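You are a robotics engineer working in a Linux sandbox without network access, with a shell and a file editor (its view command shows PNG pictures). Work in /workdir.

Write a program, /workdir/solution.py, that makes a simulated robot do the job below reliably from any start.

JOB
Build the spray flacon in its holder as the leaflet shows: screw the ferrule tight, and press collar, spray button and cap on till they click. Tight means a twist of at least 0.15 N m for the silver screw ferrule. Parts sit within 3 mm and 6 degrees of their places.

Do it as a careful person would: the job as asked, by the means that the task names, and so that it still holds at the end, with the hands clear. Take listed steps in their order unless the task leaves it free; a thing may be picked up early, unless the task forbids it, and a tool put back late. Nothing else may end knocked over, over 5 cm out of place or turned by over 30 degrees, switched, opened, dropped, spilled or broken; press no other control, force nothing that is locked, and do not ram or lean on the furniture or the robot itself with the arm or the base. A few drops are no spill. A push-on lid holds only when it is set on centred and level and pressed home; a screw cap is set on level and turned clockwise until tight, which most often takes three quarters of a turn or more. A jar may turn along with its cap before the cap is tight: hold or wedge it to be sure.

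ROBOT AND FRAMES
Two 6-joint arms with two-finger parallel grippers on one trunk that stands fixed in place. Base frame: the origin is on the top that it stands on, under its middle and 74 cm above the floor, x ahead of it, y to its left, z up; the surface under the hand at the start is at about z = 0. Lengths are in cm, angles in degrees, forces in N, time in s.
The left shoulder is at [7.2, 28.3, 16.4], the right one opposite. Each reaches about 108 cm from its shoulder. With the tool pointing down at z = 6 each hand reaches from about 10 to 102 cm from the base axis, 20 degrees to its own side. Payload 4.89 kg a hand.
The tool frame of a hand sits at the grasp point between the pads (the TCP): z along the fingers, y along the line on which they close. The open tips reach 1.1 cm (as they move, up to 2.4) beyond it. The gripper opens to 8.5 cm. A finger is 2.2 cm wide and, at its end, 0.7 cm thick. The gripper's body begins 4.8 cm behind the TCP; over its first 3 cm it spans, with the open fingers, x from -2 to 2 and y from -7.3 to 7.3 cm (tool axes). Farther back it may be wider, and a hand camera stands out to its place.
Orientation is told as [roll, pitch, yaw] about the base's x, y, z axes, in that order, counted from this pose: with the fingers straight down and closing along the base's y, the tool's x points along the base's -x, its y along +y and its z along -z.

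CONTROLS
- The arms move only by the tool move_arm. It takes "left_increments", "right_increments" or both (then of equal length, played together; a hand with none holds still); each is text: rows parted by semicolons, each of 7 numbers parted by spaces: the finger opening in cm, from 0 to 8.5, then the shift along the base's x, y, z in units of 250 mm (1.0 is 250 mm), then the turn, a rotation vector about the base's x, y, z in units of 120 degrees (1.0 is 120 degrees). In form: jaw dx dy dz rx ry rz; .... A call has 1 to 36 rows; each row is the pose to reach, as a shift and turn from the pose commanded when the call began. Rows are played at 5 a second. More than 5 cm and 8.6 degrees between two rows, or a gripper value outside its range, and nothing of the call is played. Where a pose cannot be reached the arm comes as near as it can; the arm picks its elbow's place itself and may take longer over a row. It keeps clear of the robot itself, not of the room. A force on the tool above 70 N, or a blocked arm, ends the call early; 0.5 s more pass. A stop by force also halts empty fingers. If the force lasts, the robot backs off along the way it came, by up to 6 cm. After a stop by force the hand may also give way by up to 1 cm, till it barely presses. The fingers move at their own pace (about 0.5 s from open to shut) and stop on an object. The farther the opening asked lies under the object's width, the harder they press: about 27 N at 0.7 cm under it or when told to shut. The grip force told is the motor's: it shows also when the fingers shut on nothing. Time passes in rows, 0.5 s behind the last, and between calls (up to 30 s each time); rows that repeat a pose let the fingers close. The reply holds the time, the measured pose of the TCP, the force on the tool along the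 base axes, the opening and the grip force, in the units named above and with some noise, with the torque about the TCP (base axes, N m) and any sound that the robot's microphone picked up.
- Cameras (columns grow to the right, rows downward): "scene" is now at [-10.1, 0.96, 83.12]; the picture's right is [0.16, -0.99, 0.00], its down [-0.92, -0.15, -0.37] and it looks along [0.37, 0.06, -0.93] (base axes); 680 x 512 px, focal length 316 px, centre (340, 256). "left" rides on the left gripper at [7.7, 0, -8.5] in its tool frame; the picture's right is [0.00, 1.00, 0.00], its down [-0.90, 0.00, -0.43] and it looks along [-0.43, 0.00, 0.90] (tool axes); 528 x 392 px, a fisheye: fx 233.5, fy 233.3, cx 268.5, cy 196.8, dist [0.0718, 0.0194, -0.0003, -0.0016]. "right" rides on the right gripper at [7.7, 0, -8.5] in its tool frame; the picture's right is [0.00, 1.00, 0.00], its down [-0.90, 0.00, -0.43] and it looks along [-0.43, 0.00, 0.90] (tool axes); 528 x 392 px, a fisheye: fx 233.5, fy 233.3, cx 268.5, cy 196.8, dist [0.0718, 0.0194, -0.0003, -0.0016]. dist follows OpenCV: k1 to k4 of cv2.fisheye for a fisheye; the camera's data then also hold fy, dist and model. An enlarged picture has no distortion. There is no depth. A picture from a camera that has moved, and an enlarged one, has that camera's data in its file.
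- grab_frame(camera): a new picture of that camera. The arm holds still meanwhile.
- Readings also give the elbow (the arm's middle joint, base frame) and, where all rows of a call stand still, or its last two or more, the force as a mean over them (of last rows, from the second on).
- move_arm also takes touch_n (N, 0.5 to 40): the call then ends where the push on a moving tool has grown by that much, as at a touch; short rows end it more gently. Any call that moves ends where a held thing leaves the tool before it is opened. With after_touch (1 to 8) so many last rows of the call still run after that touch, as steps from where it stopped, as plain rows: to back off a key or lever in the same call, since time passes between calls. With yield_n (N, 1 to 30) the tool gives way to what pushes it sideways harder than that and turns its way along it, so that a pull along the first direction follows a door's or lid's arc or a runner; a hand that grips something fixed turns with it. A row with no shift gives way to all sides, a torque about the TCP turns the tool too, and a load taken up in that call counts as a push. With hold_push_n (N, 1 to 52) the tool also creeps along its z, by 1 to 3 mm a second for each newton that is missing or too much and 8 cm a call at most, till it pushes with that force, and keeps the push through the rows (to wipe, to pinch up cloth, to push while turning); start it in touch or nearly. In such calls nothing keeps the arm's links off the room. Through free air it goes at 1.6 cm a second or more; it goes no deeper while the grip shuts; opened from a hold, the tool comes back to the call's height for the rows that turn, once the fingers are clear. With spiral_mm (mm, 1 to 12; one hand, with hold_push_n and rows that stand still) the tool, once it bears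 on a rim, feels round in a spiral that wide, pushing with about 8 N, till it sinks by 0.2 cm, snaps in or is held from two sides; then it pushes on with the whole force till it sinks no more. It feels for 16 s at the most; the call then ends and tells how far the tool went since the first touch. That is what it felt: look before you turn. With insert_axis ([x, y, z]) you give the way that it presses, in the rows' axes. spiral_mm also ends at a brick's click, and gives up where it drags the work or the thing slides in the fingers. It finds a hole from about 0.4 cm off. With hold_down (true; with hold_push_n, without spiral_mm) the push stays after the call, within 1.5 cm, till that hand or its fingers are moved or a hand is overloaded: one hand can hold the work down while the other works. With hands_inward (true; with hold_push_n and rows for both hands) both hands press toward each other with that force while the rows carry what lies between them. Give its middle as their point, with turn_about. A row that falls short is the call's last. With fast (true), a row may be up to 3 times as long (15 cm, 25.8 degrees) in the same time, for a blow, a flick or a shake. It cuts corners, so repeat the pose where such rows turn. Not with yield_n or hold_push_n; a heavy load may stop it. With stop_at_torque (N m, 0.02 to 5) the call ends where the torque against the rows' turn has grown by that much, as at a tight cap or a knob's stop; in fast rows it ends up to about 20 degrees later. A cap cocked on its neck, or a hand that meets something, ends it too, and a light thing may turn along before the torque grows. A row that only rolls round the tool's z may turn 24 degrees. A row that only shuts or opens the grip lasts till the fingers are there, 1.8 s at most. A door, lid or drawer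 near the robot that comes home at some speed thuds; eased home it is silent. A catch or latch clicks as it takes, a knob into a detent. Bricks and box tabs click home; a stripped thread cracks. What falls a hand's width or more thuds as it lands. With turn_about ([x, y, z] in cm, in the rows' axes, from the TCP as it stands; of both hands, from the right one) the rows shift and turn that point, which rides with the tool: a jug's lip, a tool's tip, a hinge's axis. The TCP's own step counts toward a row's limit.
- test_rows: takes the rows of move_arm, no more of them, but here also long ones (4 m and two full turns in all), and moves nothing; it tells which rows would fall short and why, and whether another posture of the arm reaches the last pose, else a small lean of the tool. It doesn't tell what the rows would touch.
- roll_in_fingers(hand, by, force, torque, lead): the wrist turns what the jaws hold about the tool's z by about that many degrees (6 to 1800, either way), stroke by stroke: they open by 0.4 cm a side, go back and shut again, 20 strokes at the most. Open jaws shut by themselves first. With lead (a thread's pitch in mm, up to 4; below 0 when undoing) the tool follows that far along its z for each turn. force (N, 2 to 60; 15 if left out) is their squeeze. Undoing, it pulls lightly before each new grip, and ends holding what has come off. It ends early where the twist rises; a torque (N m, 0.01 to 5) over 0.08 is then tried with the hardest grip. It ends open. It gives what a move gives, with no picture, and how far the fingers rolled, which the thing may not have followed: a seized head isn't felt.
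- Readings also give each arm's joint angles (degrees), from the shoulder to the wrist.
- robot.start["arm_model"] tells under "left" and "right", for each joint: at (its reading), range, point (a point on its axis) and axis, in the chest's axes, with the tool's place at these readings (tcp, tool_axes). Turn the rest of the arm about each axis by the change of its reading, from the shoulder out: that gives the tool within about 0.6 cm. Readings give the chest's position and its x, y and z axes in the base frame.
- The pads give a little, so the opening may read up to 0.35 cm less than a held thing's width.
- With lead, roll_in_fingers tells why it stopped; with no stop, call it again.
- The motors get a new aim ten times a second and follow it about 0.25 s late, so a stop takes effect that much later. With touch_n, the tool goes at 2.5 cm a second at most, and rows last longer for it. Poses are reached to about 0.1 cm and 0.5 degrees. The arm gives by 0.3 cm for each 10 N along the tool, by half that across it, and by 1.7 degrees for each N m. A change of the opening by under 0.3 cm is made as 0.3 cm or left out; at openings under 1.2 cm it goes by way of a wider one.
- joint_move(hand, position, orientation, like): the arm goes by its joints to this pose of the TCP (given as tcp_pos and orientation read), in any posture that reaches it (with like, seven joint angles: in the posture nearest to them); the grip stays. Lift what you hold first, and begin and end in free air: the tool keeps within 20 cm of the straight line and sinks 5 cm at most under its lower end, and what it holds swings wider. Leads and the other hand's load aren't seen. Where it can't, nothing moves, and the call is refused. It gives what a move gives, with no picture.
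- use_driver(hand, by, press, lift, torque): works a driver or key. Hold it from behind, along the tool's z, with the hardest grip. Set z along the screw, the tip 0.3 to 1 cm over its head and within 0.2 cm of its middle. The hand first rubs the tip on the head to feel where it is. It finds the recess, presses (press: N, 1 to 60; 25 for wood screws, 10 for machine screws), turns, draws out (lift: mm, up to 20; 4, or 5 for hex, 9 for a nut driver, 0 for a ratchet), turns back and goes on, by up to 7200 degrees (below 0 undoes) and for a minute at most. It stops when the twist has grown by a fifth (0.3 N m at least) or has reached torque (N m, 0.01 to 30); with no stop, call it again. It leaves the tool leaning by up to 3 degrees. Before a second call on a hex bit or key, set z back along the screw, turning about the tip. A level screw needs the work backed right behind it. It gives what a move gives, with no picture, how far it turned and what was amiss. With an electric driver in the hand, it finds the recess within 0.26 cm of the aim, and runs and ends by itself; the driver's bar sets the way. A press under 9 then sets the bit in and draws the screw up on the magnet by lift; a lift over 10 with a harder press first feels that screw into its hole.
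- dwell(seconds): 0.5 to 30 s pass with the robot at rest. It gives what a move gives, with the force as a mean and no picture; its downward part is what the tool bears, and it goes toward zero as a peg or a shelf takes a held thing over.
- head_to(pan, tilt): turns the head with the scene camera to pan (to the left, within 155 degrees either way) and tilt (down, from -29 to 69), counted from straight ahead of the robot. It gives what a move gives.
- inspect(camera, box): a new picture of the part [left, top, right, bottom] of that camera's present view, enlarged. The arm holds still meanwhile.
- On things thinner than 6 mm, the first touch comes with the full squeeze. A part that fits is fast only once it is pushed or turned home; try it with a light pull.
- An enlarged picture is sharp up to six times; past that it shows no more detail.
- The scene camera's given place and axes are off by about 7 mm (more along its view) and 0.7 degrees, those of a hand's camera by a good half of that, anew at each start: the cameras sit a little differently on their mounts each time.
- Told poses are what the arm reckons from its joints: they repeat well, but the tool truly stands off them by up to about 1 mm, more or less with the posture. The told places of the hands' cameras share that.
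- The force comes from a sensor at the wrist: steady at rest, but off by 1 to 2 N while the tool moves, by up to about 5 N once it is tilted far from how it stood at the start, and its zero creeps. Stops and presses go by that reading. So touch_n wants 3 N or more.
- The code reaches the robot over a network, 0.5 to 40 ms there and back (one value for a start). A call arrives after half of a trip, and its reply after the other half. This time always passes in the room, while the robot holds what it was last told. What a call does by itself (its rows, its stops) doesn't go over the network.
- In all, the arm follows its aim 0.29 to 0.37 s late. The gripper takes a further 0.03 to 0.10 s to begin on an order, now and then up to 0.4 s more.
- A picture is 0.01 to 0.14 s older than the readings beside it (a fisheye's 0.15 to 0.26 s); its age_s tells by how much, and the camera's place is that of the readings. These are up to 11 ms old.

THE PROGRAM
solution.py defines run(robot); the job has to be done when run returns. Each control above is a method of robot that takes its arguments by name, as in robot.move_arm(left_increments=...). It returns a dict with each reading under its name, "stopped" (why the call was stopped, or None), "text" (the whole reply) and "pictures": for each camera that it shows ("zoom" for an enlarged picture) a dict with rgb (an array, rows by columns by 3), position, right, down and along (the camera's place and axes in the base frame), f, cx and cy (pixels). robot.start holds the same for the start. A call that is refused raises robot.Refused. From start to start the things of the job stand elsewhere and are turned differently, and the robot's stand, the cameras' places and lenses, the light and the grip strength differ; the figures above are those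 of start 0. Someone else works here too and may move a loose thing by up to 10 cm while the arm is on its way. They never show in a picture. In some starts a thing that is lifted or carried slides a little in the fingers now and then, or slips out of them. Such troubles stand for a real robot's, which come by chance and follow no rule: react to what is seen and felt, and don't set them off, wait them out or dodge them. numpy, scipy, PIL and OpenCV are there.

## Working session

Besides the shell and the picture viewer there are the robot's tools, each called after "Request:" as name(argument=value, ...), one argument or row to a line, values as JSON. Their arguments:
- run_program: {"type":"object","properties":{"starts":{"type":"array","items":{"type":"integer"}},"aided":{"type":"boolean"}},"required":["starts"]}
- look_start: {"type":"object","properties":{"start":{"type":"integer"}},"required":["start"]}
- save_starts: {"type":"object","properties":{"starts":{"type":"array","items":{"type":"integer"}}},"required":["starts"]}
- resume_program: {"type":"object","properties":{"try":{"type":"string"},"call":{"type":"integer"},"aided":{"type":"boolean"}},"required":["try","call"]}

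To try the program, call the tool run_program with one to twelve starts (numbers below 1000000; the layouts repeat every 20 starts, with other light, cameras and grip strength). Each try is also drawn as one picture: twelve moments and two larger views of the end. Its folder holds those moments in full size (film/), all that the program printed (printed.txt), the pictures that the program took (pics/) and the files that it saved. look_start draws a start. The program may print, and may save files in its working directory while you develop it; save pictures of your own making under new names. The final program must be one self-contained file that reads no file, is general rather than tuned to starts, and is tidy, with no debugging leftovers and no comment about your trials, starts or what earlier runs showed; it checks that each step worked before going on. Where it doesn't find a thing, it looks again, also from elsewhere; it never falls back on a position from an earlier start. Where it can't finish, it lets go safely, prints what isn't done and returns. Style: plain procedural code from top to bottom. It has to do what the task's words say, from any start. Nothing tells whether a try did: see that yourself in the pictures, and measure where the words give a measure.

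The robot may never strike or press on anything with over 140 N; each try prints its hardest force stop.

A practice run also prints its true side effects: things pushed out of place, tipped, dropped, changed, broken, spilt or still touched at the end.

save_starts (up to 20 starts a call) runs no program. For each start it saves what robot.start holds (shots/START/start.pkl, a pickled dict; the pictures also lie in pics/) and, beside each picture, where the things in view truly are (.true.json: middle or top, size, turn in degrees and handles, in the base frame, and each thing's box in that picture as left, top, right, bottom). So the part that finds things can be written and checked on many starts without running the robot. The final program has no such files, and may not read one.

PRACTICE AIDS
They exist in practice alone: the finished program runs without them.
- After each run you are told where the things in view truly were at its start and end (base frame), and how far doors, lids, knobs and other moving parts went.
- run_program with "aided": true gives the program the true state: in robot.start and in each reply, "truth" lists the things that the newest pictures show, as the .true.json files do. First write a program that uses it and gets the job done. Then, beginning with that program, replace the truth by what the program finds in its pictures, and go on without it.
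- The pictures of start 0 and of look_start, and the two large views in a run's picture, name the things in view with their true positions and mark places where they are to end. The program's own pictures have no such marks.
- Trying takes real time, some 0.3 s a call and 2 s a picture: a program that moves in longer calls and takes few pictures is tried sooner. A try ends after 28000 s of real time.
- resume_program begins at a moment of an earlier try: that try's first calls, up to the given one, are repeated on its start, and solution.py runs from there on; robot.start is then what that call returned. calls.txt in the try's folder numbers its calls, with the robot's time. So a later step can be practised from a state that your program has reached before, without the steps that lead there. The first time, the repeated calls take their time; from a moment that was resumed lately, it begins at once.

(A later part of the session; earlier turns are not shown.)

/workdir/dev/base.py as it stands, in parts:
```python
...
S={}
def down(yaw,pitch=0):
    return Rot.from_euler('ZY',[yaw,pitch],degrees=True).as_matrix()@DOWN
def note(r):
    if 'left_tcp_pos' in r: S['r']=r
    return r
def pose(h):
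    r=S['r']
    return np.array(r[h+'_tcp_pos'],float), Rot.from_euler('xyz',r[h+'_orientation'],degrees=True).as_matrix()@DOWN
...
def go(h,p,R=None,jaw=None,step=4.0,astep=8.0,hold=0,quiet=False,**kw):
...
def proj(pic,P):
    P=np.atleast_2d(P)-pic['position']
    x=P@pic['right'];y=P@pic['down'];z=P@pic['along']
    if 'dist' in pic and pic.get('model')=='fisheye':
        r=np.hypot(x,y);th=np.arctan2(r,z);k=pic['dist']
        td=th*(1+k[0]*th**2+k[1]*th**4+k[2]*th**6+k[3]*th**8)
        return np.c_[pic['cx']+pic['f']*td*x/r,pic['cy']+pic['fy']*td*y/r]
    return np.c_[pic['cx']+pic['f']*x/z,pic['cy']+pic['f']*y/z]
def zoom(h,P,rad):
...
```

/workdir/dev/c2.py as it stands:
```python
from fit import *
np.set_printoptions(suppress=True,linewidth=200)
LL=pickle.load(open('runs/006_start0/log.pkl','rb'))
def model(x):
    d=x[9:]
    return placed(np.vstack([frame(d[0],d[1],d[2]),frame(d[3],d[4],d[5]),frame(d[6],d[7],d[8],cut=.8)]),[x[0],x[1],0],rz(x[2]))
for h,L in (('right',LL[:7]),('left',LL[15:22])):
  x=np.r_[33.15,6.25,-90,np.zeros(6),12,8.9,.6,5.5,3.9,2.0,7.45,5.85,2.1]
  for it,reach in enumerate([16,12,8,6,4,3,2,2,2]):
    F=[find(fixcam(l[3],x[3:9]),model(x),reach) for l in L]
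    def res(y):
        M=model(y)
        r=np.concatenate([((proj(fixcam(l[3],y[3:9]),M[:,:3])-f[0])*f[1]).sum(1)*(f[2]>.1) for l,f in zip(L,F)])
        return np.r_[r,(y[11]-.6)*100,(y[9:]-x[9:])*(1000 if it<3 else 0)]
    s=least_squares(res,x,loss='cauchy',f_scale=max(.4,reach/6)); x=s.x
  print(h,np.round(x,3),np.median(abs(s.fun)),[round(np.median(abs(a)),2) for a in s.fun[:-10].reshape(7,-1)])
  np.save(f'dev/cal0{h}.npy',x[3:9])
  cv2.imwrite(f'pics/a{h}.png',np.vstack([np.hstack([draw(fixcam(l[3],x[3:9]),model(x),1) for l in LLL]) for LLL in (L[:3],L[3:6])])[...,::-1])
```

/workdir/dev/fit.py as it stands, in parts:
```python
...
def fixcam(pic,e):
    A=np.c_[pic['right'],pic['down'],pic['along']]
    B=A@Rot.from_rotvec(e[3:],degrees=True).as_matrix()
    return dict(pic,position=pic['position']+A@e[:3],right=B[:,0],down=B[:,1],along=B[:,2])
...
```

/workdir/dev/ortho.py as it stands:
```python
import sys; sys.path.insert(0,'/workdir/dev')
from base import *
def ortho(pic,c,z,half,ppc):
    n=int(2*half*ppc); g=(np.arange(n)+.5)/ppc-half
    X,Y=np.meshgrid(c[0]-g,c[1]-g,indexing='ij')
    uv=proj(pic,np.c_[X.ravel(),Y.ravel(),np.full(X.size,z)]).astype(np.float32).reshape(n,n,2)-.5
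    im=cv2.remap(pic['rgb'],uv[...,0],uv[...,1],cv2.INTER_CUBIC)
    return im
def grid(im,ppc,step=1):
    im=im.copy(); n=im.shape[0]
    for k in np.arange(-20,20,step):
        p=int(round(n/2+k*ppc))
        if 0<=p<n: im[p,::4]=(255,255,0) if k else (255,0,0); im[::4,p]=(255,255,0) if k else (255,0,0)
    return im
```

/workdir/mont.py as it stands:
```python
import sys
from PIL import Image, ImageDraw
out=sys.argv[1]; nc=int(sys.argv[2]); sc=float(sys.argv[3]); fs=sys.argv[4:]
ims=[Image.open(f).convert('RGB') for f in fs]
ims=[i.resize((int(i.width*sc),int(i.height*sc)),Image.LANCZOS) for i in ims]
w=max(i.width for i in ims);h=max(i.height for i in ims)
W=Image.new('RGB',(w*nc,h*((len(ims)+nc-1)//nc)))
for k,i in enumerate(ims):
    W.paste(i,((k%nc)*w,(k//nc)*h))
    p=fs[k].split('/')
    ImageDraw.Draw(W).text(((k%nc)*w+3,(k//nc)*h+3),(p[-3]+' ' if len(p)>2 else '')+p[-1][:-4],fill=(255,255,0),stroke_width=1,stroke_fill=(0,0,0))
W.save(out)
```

Request:
run_program(
  starts=[0],
  aided=true,
)

```text
start 0: the program ran to its end; ended at 106 s after 125 calls; force stops 0; side effects: none; picture: runs/006_start0/film.png
truly, at the start (base frame, cm): leather sleeve middle [25.2, 13.1, 1.8], turned -178.0 degrees; square flacon middle [35.7, -6.0, 4.5], turned -8.0 degrees; gold shoulder plate middle [41.0, 0.1, 0.6], turned 173.0 degrees; blue neck insert middle [27.6, 18.5, 0.8], turned 151.0 degrees; dip tube pump middle [42.0, 20.5, 5.8], turned -90.0 degrees; silver screw ferrule middle [23.6, -8.2, 1.3], turned -94.0 degrees; gold collar middle [23.8, 0.2, 1.6], turned -23.0 degrees; black spray button middle [15.5, 6.0, 0.7], turned -8.0 degrees; walnut cap middle [37.0, -20.8, 1.9], turned 65.0 degrees; flacon leaflet middle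 [56.2, 7.8, 13.3], turned -90.0 degrees; red hose coupling middle [37.9, 48.5, 0.8], turned -90.0 degrees
truly, at the end (base frame, cm): leather sleeve middle [25.2, 13.1, 1.8], turned -178.0 degrees; square flacon middle [35.7, -6.0, 4.5], turned -8.0 degrees; gold shoulder plate middle [41.0, 0.1, 0.6], turned 173.0 degrees; blue neck insert middle [27.6, 18.5, 0.8], turned 151.0 degrees; dip tube pump middle [42.0, 20.5, 5.8], turned -90.0 degrees; silver screw ferrule middle [23.6, -8.2, 1.3], turned -94.0 degrees; gold collar middle [23.8, 0.2, 1.6], turned -23.0 degrees; black spray button middle [15.5, 6.0, 0.7], turned -8.0 degrees; walnut cap middle [37.0, -20.8, 1.9], turned 65.0 degrees; flacon leaflet middle [56.2, 7.8, 13.3], turned -90.0 degrees; red hose coupling middle [37.9, 48.5, 0.8], turned -90.0 degrees; red hose coupling middle [37.9, 58.5, 0.8], turned -90.0 degrees
go right [ 32 -10  30] {} -> [32.01, -10.02, 30.01] [-0.1, -0.1, -0.1] F [0.2, -0.1, 0.4] T [0.02, 0.03, 0.0] w 8.52 0.1 None t 1.9 [] real 1.5 []
go left [35 45 32] {} -> [35.05, 44.95, 32.01] [-0.1, -0.3, 0.0] F [0.1, -0.2, 0.3] T [0.05, 0.02, 0.0] w 8.52 0.1 None t 4.2 [] real 1.7 []
go right [33.   6.2 30. ] {} -> [32.93, 6.24, 30.02] [-0.2, 0.0, -0.1] F [-0.1, -0.1, 0.3] T [0.01, -0.02, 0.0] w 8.52 0.0 None t 6.0 [] real 1.2 []
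go right [33  6 20] {} -> [32.97, 6.03, 19.96] [0.1, -0.1, -0.1] F [-0.3, 0.1, 0.0] T [-0.02, -0.05, 0.01] w 8.52 0.1 None t 31.0 [] real 0.9 []
go right [ 32 -25  30] {} -> [31.97, -24.99, 30.0] [0.2, -0.1, 0.0] F [0.1, 0.2, 0.1] T [-0.06, 0.02, -0.01] w 8.52 0.1 None t 71.0 [] real 1.4 []
go left [33.   6.2 30. ] {} -> [32.92, 6.23, 30.0] [0.1, 0.0, 0.0] F [0.2, 0.0, 0.2] T [-0.02, 0.04, 0.01] w 8.52 0.1 None t 73.7 [] real 1.8 []
go left [38.  20.5 18. ] {} -> [37.92, 20.48, 18.03] [-0.4, 0.1, -0.1] F [0.1, -0.3, 0.4] T [0.05, 0.01, -0.01] w 8.52 0.0 None t 98.9 [] real 1.5 []
go left [42.  20.5 15. ] {} -> [42.0, 20.53, 15.03] [0.0, 0.1, -0.1] F [-0.7, 0.5, 0.5] T [-0.08, -0.08, 0.01] w 8.52 0.1 None t 100.0 [] real 1.1 []
go left [33.  20.5 15. ] {} -> [33.08, 20.54, 15.04] [0.1, -44.6, -0.3] F [-4.7, 0.2, 1.5] T [-0.02, -0.33, 0.02] w 8.52 0.1 None t 103.9 [] real 1.8 []
```

```bash
cd /workdir; sed -i 's/005_start0/006_start0/; s/LL\[7:14\]/LL[15:22]/' dev/c2.py; python3 dev/c2.py
```

```text
right [ 33.073   6.336 -90.108   0.152  -0.072  -0.643  -0.076   0.463  -0.4    12.29    9.101   0.6     5.589   3.988   2.072   7.607   6.017   2.157] 0.2503021971627546 [np.float64(0.25), np.float64(0.24), np.float64(0.26), np.float64(0.25), np.float64(0.25), np.float64(0.25), np.float64(0.25)]
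left [ 32.942   6.464 -90.093   0.12   -0.257   0.251  -0.267  -0.191   0.006  12.245   9.062   0.6     5.586   3.994   2.059   7.599   5.995   2.153] 0.2517271359049922 [np.float64(0.25), np.float64(0.24), np.float64(0.25), np.float64(0.26), np.float64(0.5), np.float64(0.26), np.float64(0.25)]
```

```bash
cd /workdir; cat > dev/g1.py <<'E'
from fit import *
np.set_printoptions(suppress=True,linewidth=200)
LL=pickle.load(open('runs/006_start0/log.pkl','rb'))
e=np.load('dev/cal0right.npy'); el=np.load('dev/cal0left.npy')
items=[('sleeve',[25.2,13.1],3.6,3.6),('insert',[27.6,18.5],1.5,1.3),('collar',[23.8,.2],3.1,2.2),('ferrule',[23.6,-8.2],2.6,1.6),('button',[15.5,6],1.4,1.2),('plate',[41,.1],1.2,3.6),('flacon',[35.7,-6],9,2),('cap',[37,-20.8],1.95,3.6)]
ims=[]
for (n,c,z,half),l in zip(items,LL[7:15]):
    ppc=600/2/half
    ims.append(cv2.resize(grid(ortho(fixcam(l[3],e),c,z,half,ppc),ppc,.5),(600,600)))
ims.append(grid(ortho(fixcam(LL[22][3],el),[42,20.5],9.3,1.5,200),200,.5))
cv2.imwrite('pics/a.png',np.vstack([np.hstack(ims[i:i+3]) for i in (0,3,6)])[...,::-1])
# side profile of pump on the plane x=42
pic=fixcam(LL[24][3],el); ppc=200
Y,Z=np.meshgrid(20.5-(np.arange(600)+.5-300)/ppc,11.5-(np.arange(1000)+.5)/ppc)
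uv=proj(pic,np.c_[np.full(Y.size,41.9),Y.ravel(),Z.ravel()]).astype(np.float32).reshape(1000,600,2)-.5
im=cv2.remap(pic['rgb'],uv[...,0],uv[...,1],cv2.INTER_CUBIC); im[::100,::4]=(255,0,0); im[::4,::100]=(255,0,0)
cv2.imwrite('pics/b.png',im[...,::-1])
E
python3 dev/g1.py
```

```text
(no output)
```

View /workdir/pics/a.png

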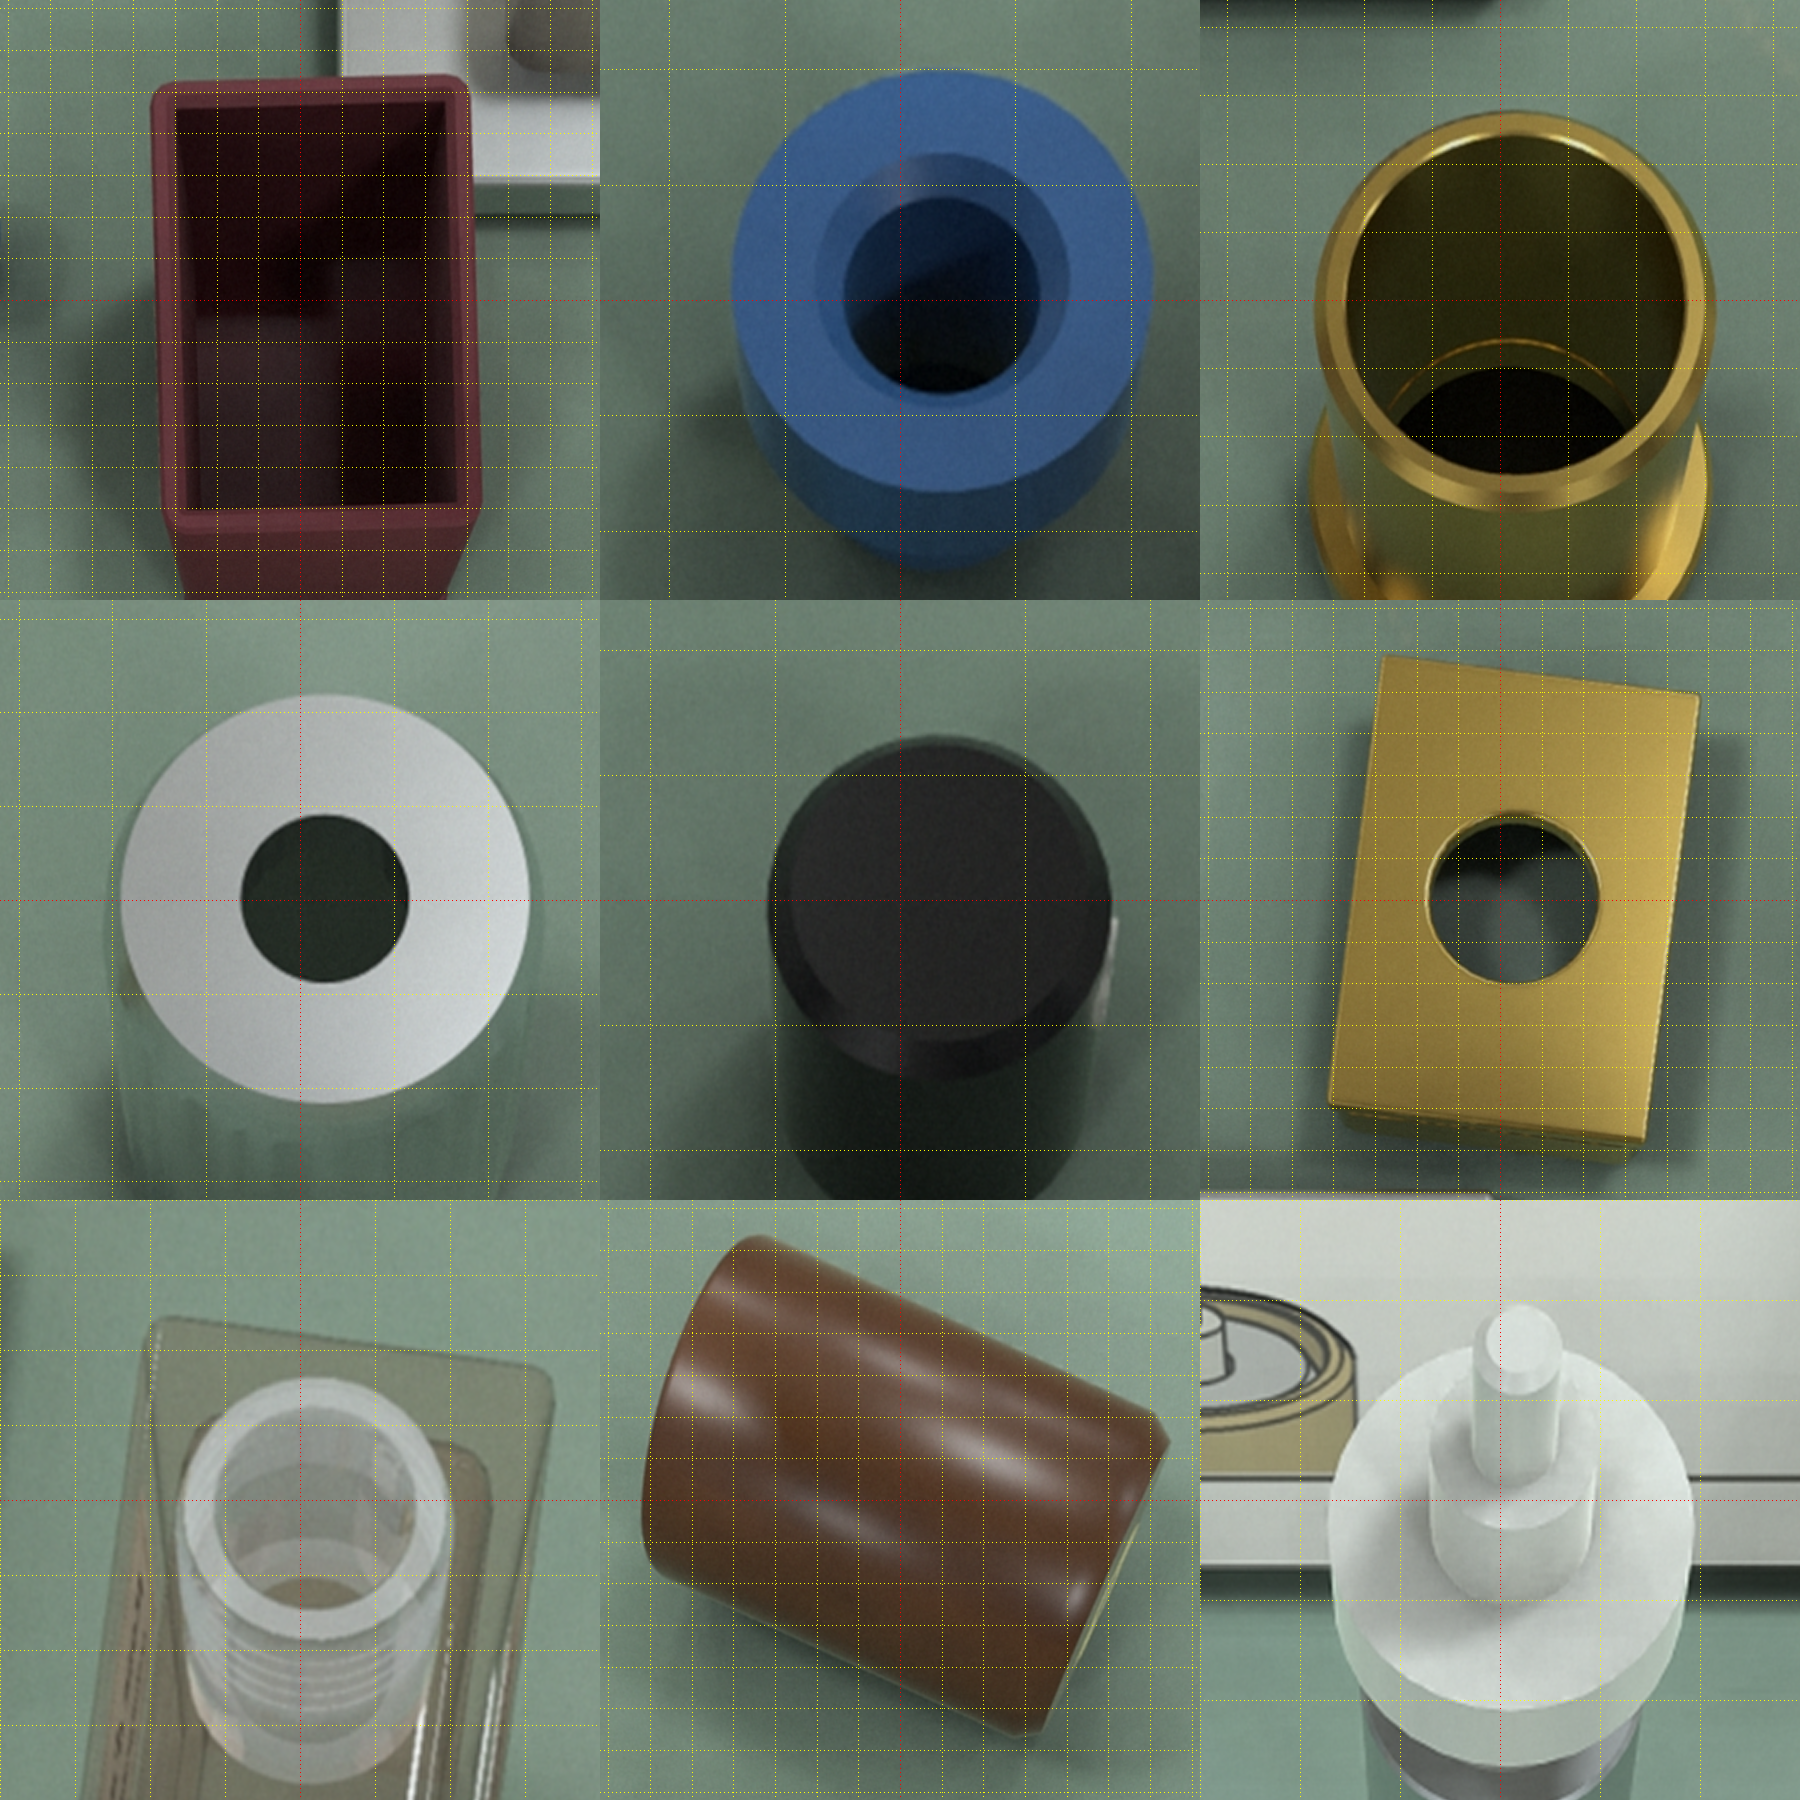

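View /workdir/pics/b.png

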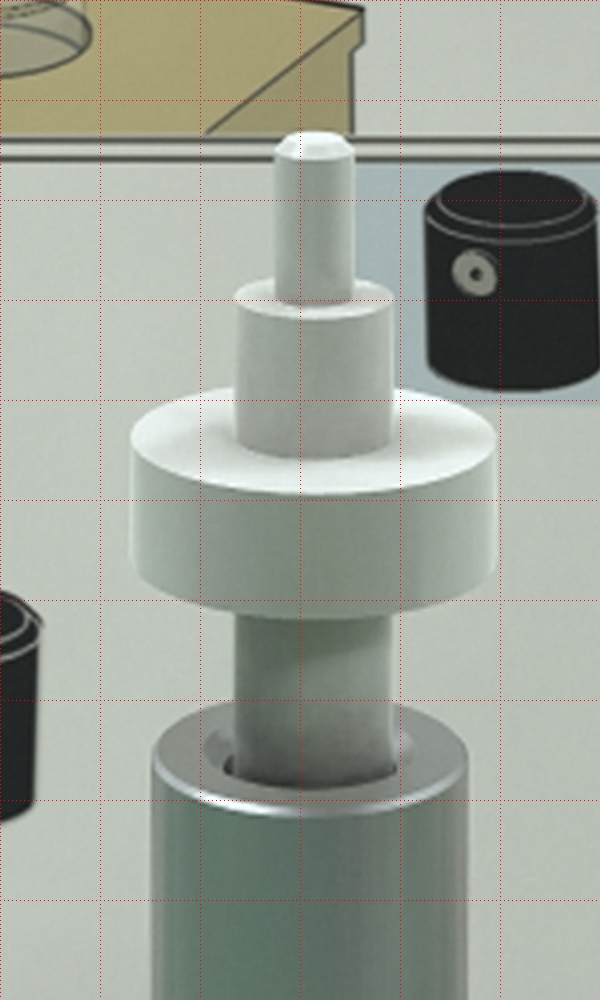

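```bash
cd /workdir; cat > dev/mech.py <<'E'
H=np.array([33.07,6.34]); h='right'
def tip(w): return 2.4-(5.715-np.sqrt(5.715**2-(w/2-.6)**2))
def fly(h,p,R,z=20):
    q=(S.get('cmd'+h) or pose(h))[0]
    go(h,[q[0],q[1],max(z,q[2])],quiet=True); go(h,[p[0],p[1],max(z,p[2])],R,quiet=True); go(h,p,R,quiet=True)
def watch(z=9,rad=5):
    zoom('left',[H[0],H[1],z],rad)
def watch_in(): fly('left',[29,23,18],down(-75,-30),z=25)
def watch_out(): fly('left',[30,45,28],down(0),z=28)
def pick(p,yaw,w,ztip,rad,zc,up=3):
    z=ztip+tip(w)
    S['jaw'+h]=min(8.5,w+2)
    fly(h,[p[0],p[1],z+4],down(yaw)); go(h,[p[0],p[1],z],touch_n=6)
    go(h,S['cmd'+h][0],jaw=max(0,w-.8),hold=4)
    go(h,[p[0],p[1],z+up],step=1.5)
    zoom(h,[p[0],p[1],zc+up],rad)
    return z
def put(yaw,z,above,w,rad,zc,zw=9):
    fly(h,[H[0],H[1],z+above],down(yaw),z=max(20,z+above))
    zoom(h,[H[0],H[1],zc],rad); watch(zw)
    go(h,[H[0],H[1],z-1.0],step=.3,touch_n=6)
    r=note(S['robot'].dwell(seconds=.5)); print('   rest',r[h+'_tcp_pos'],r[h+'_wrist_force'])
    watch(zw)
def release(w,zc,rad,zw=9):
    p=pose(h)[0]
    go(h,p,jaw=min(8.5,w+1.5),hold=3); go(h,p+[0,0,6])
    zoom(h,[H[0],H[1],zc],rad); watch(zw)
    print([(t['name'],t['centre'],t['yaw'],t['tilt'],t['foot_top_z']) for t in S['r'].get('truth',[]) if abs(t['centre'][0]-33)<2 and abs(t['centre'][1]-6.4)<2])
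E
cat > dev/e3.py <<'E'
def run(robot):
    S['robot']=robot; note(robot.start)
    go(h,[32,-10,30],down(0))
    go('left',[35,45,32],down(0))
    # fingertip reach
    for w in (0,4,8.5):
        S['jaw'+h]=w; fly(h,[28,-22,4],down(0),z=4); go(h,[28,-22,0],step=.3,touch_n=4); go(h,[28,-22,4])
    print('SLEEVE'); z=pick([25.15,12.91],2,3.9,1.9,4.5,2.5); fly(h,[33,6,20],down(90)); watch_in()
    put(90,z+.6,3,3.9,5,4,3); release(3.9,3.5,4.5,3)
    print('FLACON'); z=pick([35.65,-6.11],172,3.2,4.5,5,6,5)
    put(90,z+.9,4.5,3.2,5,8,6); release(3.2,9,4,6)
    print('PLATE'); z=pick([41.02,-.07],173,3.9,.25,4,1)
    put(90,z+7,4,3.9,4.5,11,9); release(3.9,9,4,9)
    watch_out()
    print('INSERT'); z=pick([27.68,18.32],0,1.8,.85,2.2,1.2); fly(h,[33,6,20],down(0)); watch_in()
    put(0,z+9.1,2,1.8,2.5,11.5,10); release(1.8,10,2.5,10)
    watch_out()
    print('PUMP'); z=pick([42.05,20.34],-30,1.8,8.75,2.5,9,9); zoom(h,[42.05,20.34,14],6); fly(h,[33,6,23],down(0),z=23); watch_in()
    put(0,z+1.9,9,1.8,6,15,14); release(1.8,11,2.5,10)
    pickle.dump(S['log'],open('log.pkl','wb'))
E
cat dev/base.py dev/mech.py dev/e3.py > solution.py
```

```text
(no output)
```

Request:
run_program(
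  starts=[0],
  aided=true,
)

```text
start 0: the program ran to its end; ended at 206 s after 199 calls; force stops 0; side effects: none; picture: runs/007_start0/film.png
truly, at the start (base frame, cm): leather sleeve middle [25.2, 13.1, 1.8], turned -178.0 degrees; square flacon middle [35.7, -6.0, 4.5], turned -8.0 degrees; gold shoulder plate middle [41.0, 0.1, 0.6], turned 173.0 degrees; blue neck insert middle [27.6, 18.5, 0.8], turned 151.0 degrees; dip tube pump middle [42.0, 20.5, 5.8], turned -90.0 degrees; silver screw ferrule middle [23.6, -8.2, 1.3], turned -94.0 degrees; gold collar middle [23.8, 0.2, 1.6], turned -23.0 degrees; black spray button middle [15.5, 6.0, 0.7], turned -8.0 degrees; walnut cap middle [37.0, -20.8, 1.9], turned 65.0 degrees; flacon leaflet middle [56.2, 7.8, 13.3], turned -90.0 degrees; red hose coupling middle [37.9, 48.5, 0.8], turned -90.0 degrees
truly, at the end (base frame, cm): leather sleeve middle [33.0, 6.5, 2.6], turned -90.0 degrees; square flacon middle [33.0, 6.5, 5.7], turned -90.0 degrees; gold shoulder plate middle [33.1, 6.5, 8.1], turned 90.0 degrees; blue neck insert middle [33.0, 6.5, 10.0], turned 150.0 degrees; dip tube pump middle [33.0, 6.5, 7.7], turned -59.0 degrees; silver screw ferrule middle [23.6, -8.2, 1.3], turned -94.0 degrees; gold collar middle [23.8, 0.2, 1.6], turned -23.0 degrees; black spray button middle [15.5, 6.0, 0.7], turned -8.0 degrees; walnut cap middle [37.0, -20.8, 1.9], turned 65.0 degrees; flacon leaflet middle [56.2, 7.8, 13.3], turned -90.0 degrees; red hose coupling middle [37.9, 48.5, 0.8], turned -90.0 degrees; red hose coupling middle [37.9, 58.5, 0.8], turned -90.0 degrees
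ked; the commanded pose now lies on the row's line, as far along as the tool got t 154.2 [] real 5.8 ["stopped in row 9 (right hand): the force on the tool changed by as much as was asked; the commanded pose now lies on the row's line, as far along as the tool got"]
   rest [33.09, 6.37, 12.52] [-0.3, 0.0, 1.1]
go right [33.09  6.37 12.52] {} -> [33.07, 6.27, 12.49] [0.0, -0.2, 0.0] F [-0.5, 0.2, 0.1] T [-0.04, -0.07, 0.0] w 3.35 0.1 None t 157.9 [] real 1.9 []
go right [33.09  6.37 18.52] {} -> [33.07, 6.28, 18.5] [0.1, -0.3, 0.0] F [-0.1, 0.2, -0.1] T [-0.04, 0.0, -0.01] w 3.35 0.1 None t 159.1 [] real 1.1 []
[('leather sleeve', [33.0, 6.5, 2.6], -90.0, 0, [0.8, 4.4]), ('square flacon', [33.0, 6.5, 5.7], -90.0, 0, [1.2, 10.2]), ('gold shoulder plate', [33.1, 6.5, 8.1], 90.0, 0, [7.5, 8.7]), ('blue neck insert', [33.0, 6.5, 10.0], 151.0, 0, [9.3, 10.8])]
PUMP
go right [42.05 20.34 11.14] {'touch_n': 6} -> [42.04, 20.29, 11.15] [0.0, 0.1, -30.1] F [-0.2, 0.0, 0.4] T [-0.01, -0.04, 0.01] w 3.83 0.0 None t 172.7 [] real 2.1 []
go right [42.05 20.34 11.14] {} -> [42.05, 20.3, 11.17] [0.1, 0.1, -30.1] F [0.3, 0.4, 1.1] T [-0.03, -0.07, 0.01] w 1.79 20.9 None t 174.6 [] real 2.9 []
go right [42.05 20.34 20.14] {} -> [42.06, 20.29, 20.12] [0.0, 0.1, -30.1] F [-0.1, 0.2, 0.3] T [-0.04, -0.02, -0.01] w 1.79 21.3 None t 176.5 [] real 3.1 []
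go right [33.07  6.34 12.04] {'touch_n': 6} -> [33.09, 6.35, 13.16] [0.1, 0.2, 0.1] F [-0.5, 0.0, 1.9] T [-0.03, -0.07, 0.0] w 1.79 21.1 stopped in row 33 (right hand): the force on the tool changed by as much as was asked; the commanded pose now lies on the row's line, as far along as the tool got t 199.1 [] real 14.9 ["stopped in row 33 (right hand): the force on the tool changed by as much as was asked; the commanded pose now lies on the row's line, as far along as the tool got"]
   rest [33.09, 6.35, 13.16] [-0.6, -0.2, 1.6]
go right [33.09  6.35 13.16] {} -> [33.08, 6.25, 13.12] [0.1, 0.2, 0.1] F [-0.7, 0.0, 0.8] T [-0.01, -0.11, 0.0] w 3.31 0.1 None t 202.8 [] real 2.7 []
go right [33.09  6.35 19.16] {} -> [33.06, 6.23, 19.1] [0.2, 0.1, 0.1] F [0.1, -0.4, -0.1] T [0.05, 0.02, 0.0] w 3.31 0.0 None t 203.9 [] real 2.3 []
[('leather sleeve', [33.0, 6.5, 2.6], -90.0, 0, [0.8, 4.4]), ('square flacon', [33.0, 6.5, 5.7], -90.0, 0, [1.2, 10.2]), ('gold shoulder plate', [33.1, 6.5, 8.1], 90.0, 0, [7.5, 8.7]), ('blue neck insert', [33.0, 6.5, 10.0], 150.0, 0, [9.3, 10.8]), ('dip tube pump', [33.0, 6.5, 7.7], -59.0, 0, [2.6, 12.9])]
```

```bash
cd /workdir; R=runs/007_start0; sed -e 's/stopped in row.*tool got t/TOUCH t/; s/\["stopped in row [0-9]* (right hand): the force on the tool changed by as much as was asked; the commanded pose now lies on the row.s line, as far along as the tool got"\]//; s/go right//' $R/printed.txt | grep -v "^\[(" | cut -c1-190 | head -42; Z=($R/pics/*zoom.png); echo ${#Z[@]}; python3 mont.py pics/a.png 6 .68 ${Z[@]}
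```

```text
 [ 32 -10  30] {} -> [32.01, -10.02, 30.01] [-0.1, -0.1, -0.1] F [0.2, -0.1, 0.4] T [0.02, 0.03, 0.0] w 8.52 0.1 None t 1.9 [] real 2.1 []
go left [35 45 32] {} -> [35.06, 44.97, 32.02] [-0.1, -0.3, 0.0] F [0.2, 0.0, 0.0] T [0.01, 0.02, 0.0] w 8.52 0.1 None t 4.3 [] real 2.6 []
 [ 28 -22   0] {'touch_n': 4} -> [27.98, -21.99, 2.36] [0.0, 0.1, -0.1] F [-0.9, -0.1, 1.1] T [0.0, -0.08, 0.02] w 0.0 20.9 TOUCH t 11.1 [] real 3.2 
 [ 28 -22   4] {} -> [27.99, -22.0, 3.98] [0.0, 0.0, -0.1] F [-0.4, 0.2, -0.6] T [-0.04, -0.05, 0.0] w 0.0 20.5 None t 12.0 [] real 1.8 []
 [ 28 -22   0] {'touch_n': 4} -> [28.05, -21.96, 2.22] [0.0, 0.0, -0.1] F [0.3, 0.0, 0.7] T [-0.01, 0.0, 0.01] w 4.0 0.2 TOUCH t 17.2 [] real 2.3 
 [ 28 -22   4] {} -> [27.98, -22.0, 4.0] [0.0, -0.1, -0.1] F [-0.5, -0.1, -0.3] T [0.02, -0.08, -0.01] w 4.0 0.1 None t 18.1 [] real 2.1 []
 [ 28 -22   0] {'touch_n': 4} -> [27.98, -21.99, 1.05] [0.0, 0.0, -0.1] F [-0.3, 0.7, 1.6] T [-0.07, -0.03, 0.0] w 8.52 0.1 TOUCH t 24.2 [] real 3.6 
 [ 28 -22   4] {} -> [28.02, -22.0, 4.04] [0.1, -0.1, 0.0] F [-0.2, 0.2, -0.2] T [-0.03, -0.04, -0.01] w 8.52 0.0 None t 25.1 [] real 1.7 []
SLEEVE
 [25.15 12.91  4.14] {'touch_n': 6} -> [25.14, 12.84, 4.1] [-0.1, -0.1, 2.4] F [-0.3, 0.0, 0.3] T [-0.01, -0.05, 0.0] w 5.92 0.0 None t 32.7 [] real 3.5 []
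 [25.15 12.91  4.14] {} -> [25.13, 12.85, 4.13] [-0.1, -0.1, 2.4] F [-0.5, 0.0, 0.7] T [0.0, -0.08, 0.0] w 3.93 26.3 None t 34.6 [] real 2.8 []
 [25.15 12.91  7.14] {} -> [25.12, 12.84, 7.16] [-0.1, -0.1, 2.4] F [-0.5, -0.3, -0.7] T [0.03, -0.08, -0.01] w 3.93 26.4 None t 35.7 [] real 2.1 []
 [33.07  6.34  3.74] {'touch_n': 6} -> [33.01, 6.29, 4.95] [0.1, -0.1, 90.5] F [0.1, -0.1, 1.5] T [0.03, -0.03, 0.01] w 3.93 26.3 TOUCH t 55.3 [] real 5.8 
   rest [33.01, 6.28, 4.95] [0.0, -0.2, 0.8]
 [33.01  6.28  4.95] {} -> [33.01, 6.28, 4.95] [0.2, -0.1, 90.5] F [0.0, 0.0, 0.8] T [-0.01, -0.01, 0.01] w 5.4 0.0 None t 59.1 [] real 2.3 []
 [33.01  6.28 10.95] {} -> [33.05, 6.28, 10.97] [0.1, -0.2, 90.5] F [-0.5, -0.4, -0.2] T [0.04, -0.08, -0.01] w 5.4 0.0 None t 60.2 [] real 2.1 []
FLACON
 [35.65 -6.11  6.81] {'touch_n': 6} -> [35.71, -6.11, 6.79] [-0.3, 0.1, 171.8] F [-0.2, 0.2, 0.4] T [-0.04, -0.04, 0.0] w 5.4 0.1 None t 70.1 [] real 2.7 []
 [35.65 -6.11  6.81] {} -> [35.69, -6.12, 6.8] [-0.3, 0.1, 171.8] F [-0.4, 0.3, 0.3] T [-0.03, -0.07, 0.01] w 3.2 26.7 None t 72.0 [] real 3.4 []
 [35.65 -6.11 11.81] {} -> [35.7, -6.12, 11.76] [-0.2, 0.0, 171.8] F [-0.1, -0.4, -1.1] T [0.07, -0.03, -0.02] w 3.2 26.5 None t 73.5 [] real 4.1 []
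 [33.07  6.34  6.71] {'touch_n': 6} -> [33.13, 6.35, 10.93] [-0.3, 0.1, 89.9] F [-0.4, -0.4, -1.1] T [0.05, -0.07, -0.01] w 3.2 26.6 TOUCH t 83.8 [] real 3.5 
   rest [33.13, 6.35, 10.95] [-1.0, -0.6, -1.2]
 [33.13  6.35 10.95] {} -> [33.13, 6.35, 10.95] [-0.2, 0.1, 89.9] F [-0.6, -0.1, -0.2] T [0.0, -0.09, 0.0] w 4.76 0.0 None t 87.6 [] real 1.9 []
 [33.13  6.35 16.95] {} -> [33.1, 6.34, 16.92] [-0.3, 0.1, 89.9] F [-0.1, -0.2, -0.2] T [0.03, -0.01, -0.02] w 4.76 0.1 None t 88.7 [] real 1.5 []
PLATE
 [41.02 -0.07  2.49] {'touch_n': 6} -> [41.04, -0.03, 2.49] [-0.1, -0.2, 172.8] F [-0.1, 0.0, 0.5] T [-0.02, -0.03, 0.01] w 5.95 0.0 None t 99.0 [] real 3.0 []
 [41.02 -0.07  2.49] {} -> [41.04, -0.04, 2.5] [-0.1, -0.1, 172.8] F [0.0, -0.1, 0.8] T [-0.01, -0.03, -0.01] w 3.87 26.8 None t 101.1 [] real 3.7 []
 [41.02 -0.07  5.49] {} -> [41.01, -0.04, 5.43] [-0.1, -0.2, 172.8] F [0.2, -0.2, 0.0] T [0.03, 0.03, -0.01] w 3.87 26.6 None t 102.4 [] real 3.6 []
 [33.07  6.34  8.49] {'touch_n': 6} -> [33.07, 6.38, 9.99] [0.0, 0.0, 90.0] F [-0.4, -0.4, 1.7] T [0.05, -0.06, 0.01] w 3.87 26.9 TOUCH t 114.5 [] real 7.8 
   rest [33.06, 6.38, 9.99] [-0.4, -0.3, 1.1]
 [33.07  6.38  9.99] {} -> [33.06, 6.38, 9.98] [0.0, 0.0, 90.0] F [-0.1, -0.1, 0.4] T [0.01, -0.02, 0.0] w 5.43 0.1 None t 118.2 [] real 2.3 []
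 [33.07  6.38 15.99] {} -> [33.05, 6.34, 16.0] [-0.1, -0.1, 90.0] F [-0.9, 0.0, -0.1] T [-0.01, -0.14, -0.01] w 5.43 0.0 None t 119.3 [] real 1.1 []
INSERT
 [27.68 18.32  3.24] {'touch_n': 6} -> [27.69, 18.26, 3.24] [0.0, -0.2, 0.0] F [-0.6, 0.1, 0.5] T [-0.03, -0.08, 0.0] w 3.83 0.1 None t 134.3 [] real 2.6 []
 [27.68 18.32  3.24] {} -> [27.69, 18.26, 3.23] [0.0, -0.2, 0.0] F [-0.2, 0.2, 0.5] T [-0.03, -0.04, 0.01] w 1.85 19.4 None t 136.2 [] real 3.4 []
 [27.68 18.32  6.24] {} -> [27.69, 18.26, 6.19] [0.0, -0.2, 0.0] F [-0.2, 0.5, -0.3] T [-0.08, -0.03, -0.02] w 1.85 20.0 None t 137.3 [] real 2.4 []
 [33.07  6.34 11.34] {'touch_n': 6} -> [33.09, 6.37, 12.52] [0.0, -0.3, 0.0] F [-0.3, 0.1, 1.9] T [-0.01, -0.04, 0.01] w 1.85 19.4 TOUCH t 154.2 [] real 5.8 
   rest [33.09, 6.37, 12.52] [-0.3, 0.0, 1.1]
 [33.09  6.37 12.52] {} -> [33.07, 6.27, 12.49] [0.0, -0.2, 0.0] F [-0.5, 0.2, 0.1] T [-0.04, -0.07, 0.0] w 3.35 0.1 None t 157.9 [] real 1.9 []
 [33.09  6.37 18.52] {} -> [33.07, 6.28, 18.5] [0.1, -0.3, 0.0] F [-0.1, 0.2, -0.1] T [-0.04, 0.0, -0.01] w 3.35 0.1 None t 159.1 [] real 1.1 []
PUMP
 [42.05 20.34 11.14] {'touch_n': 6} -> [42.04, 20.29, 11.15] [0.0, 0.1, -30.1] F [-0.2, 0.0, 0.4] T [-0.01, -0.04, 0.01] w 3.83 0.0 None t 172.7 [] real 2.1 []
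31
```

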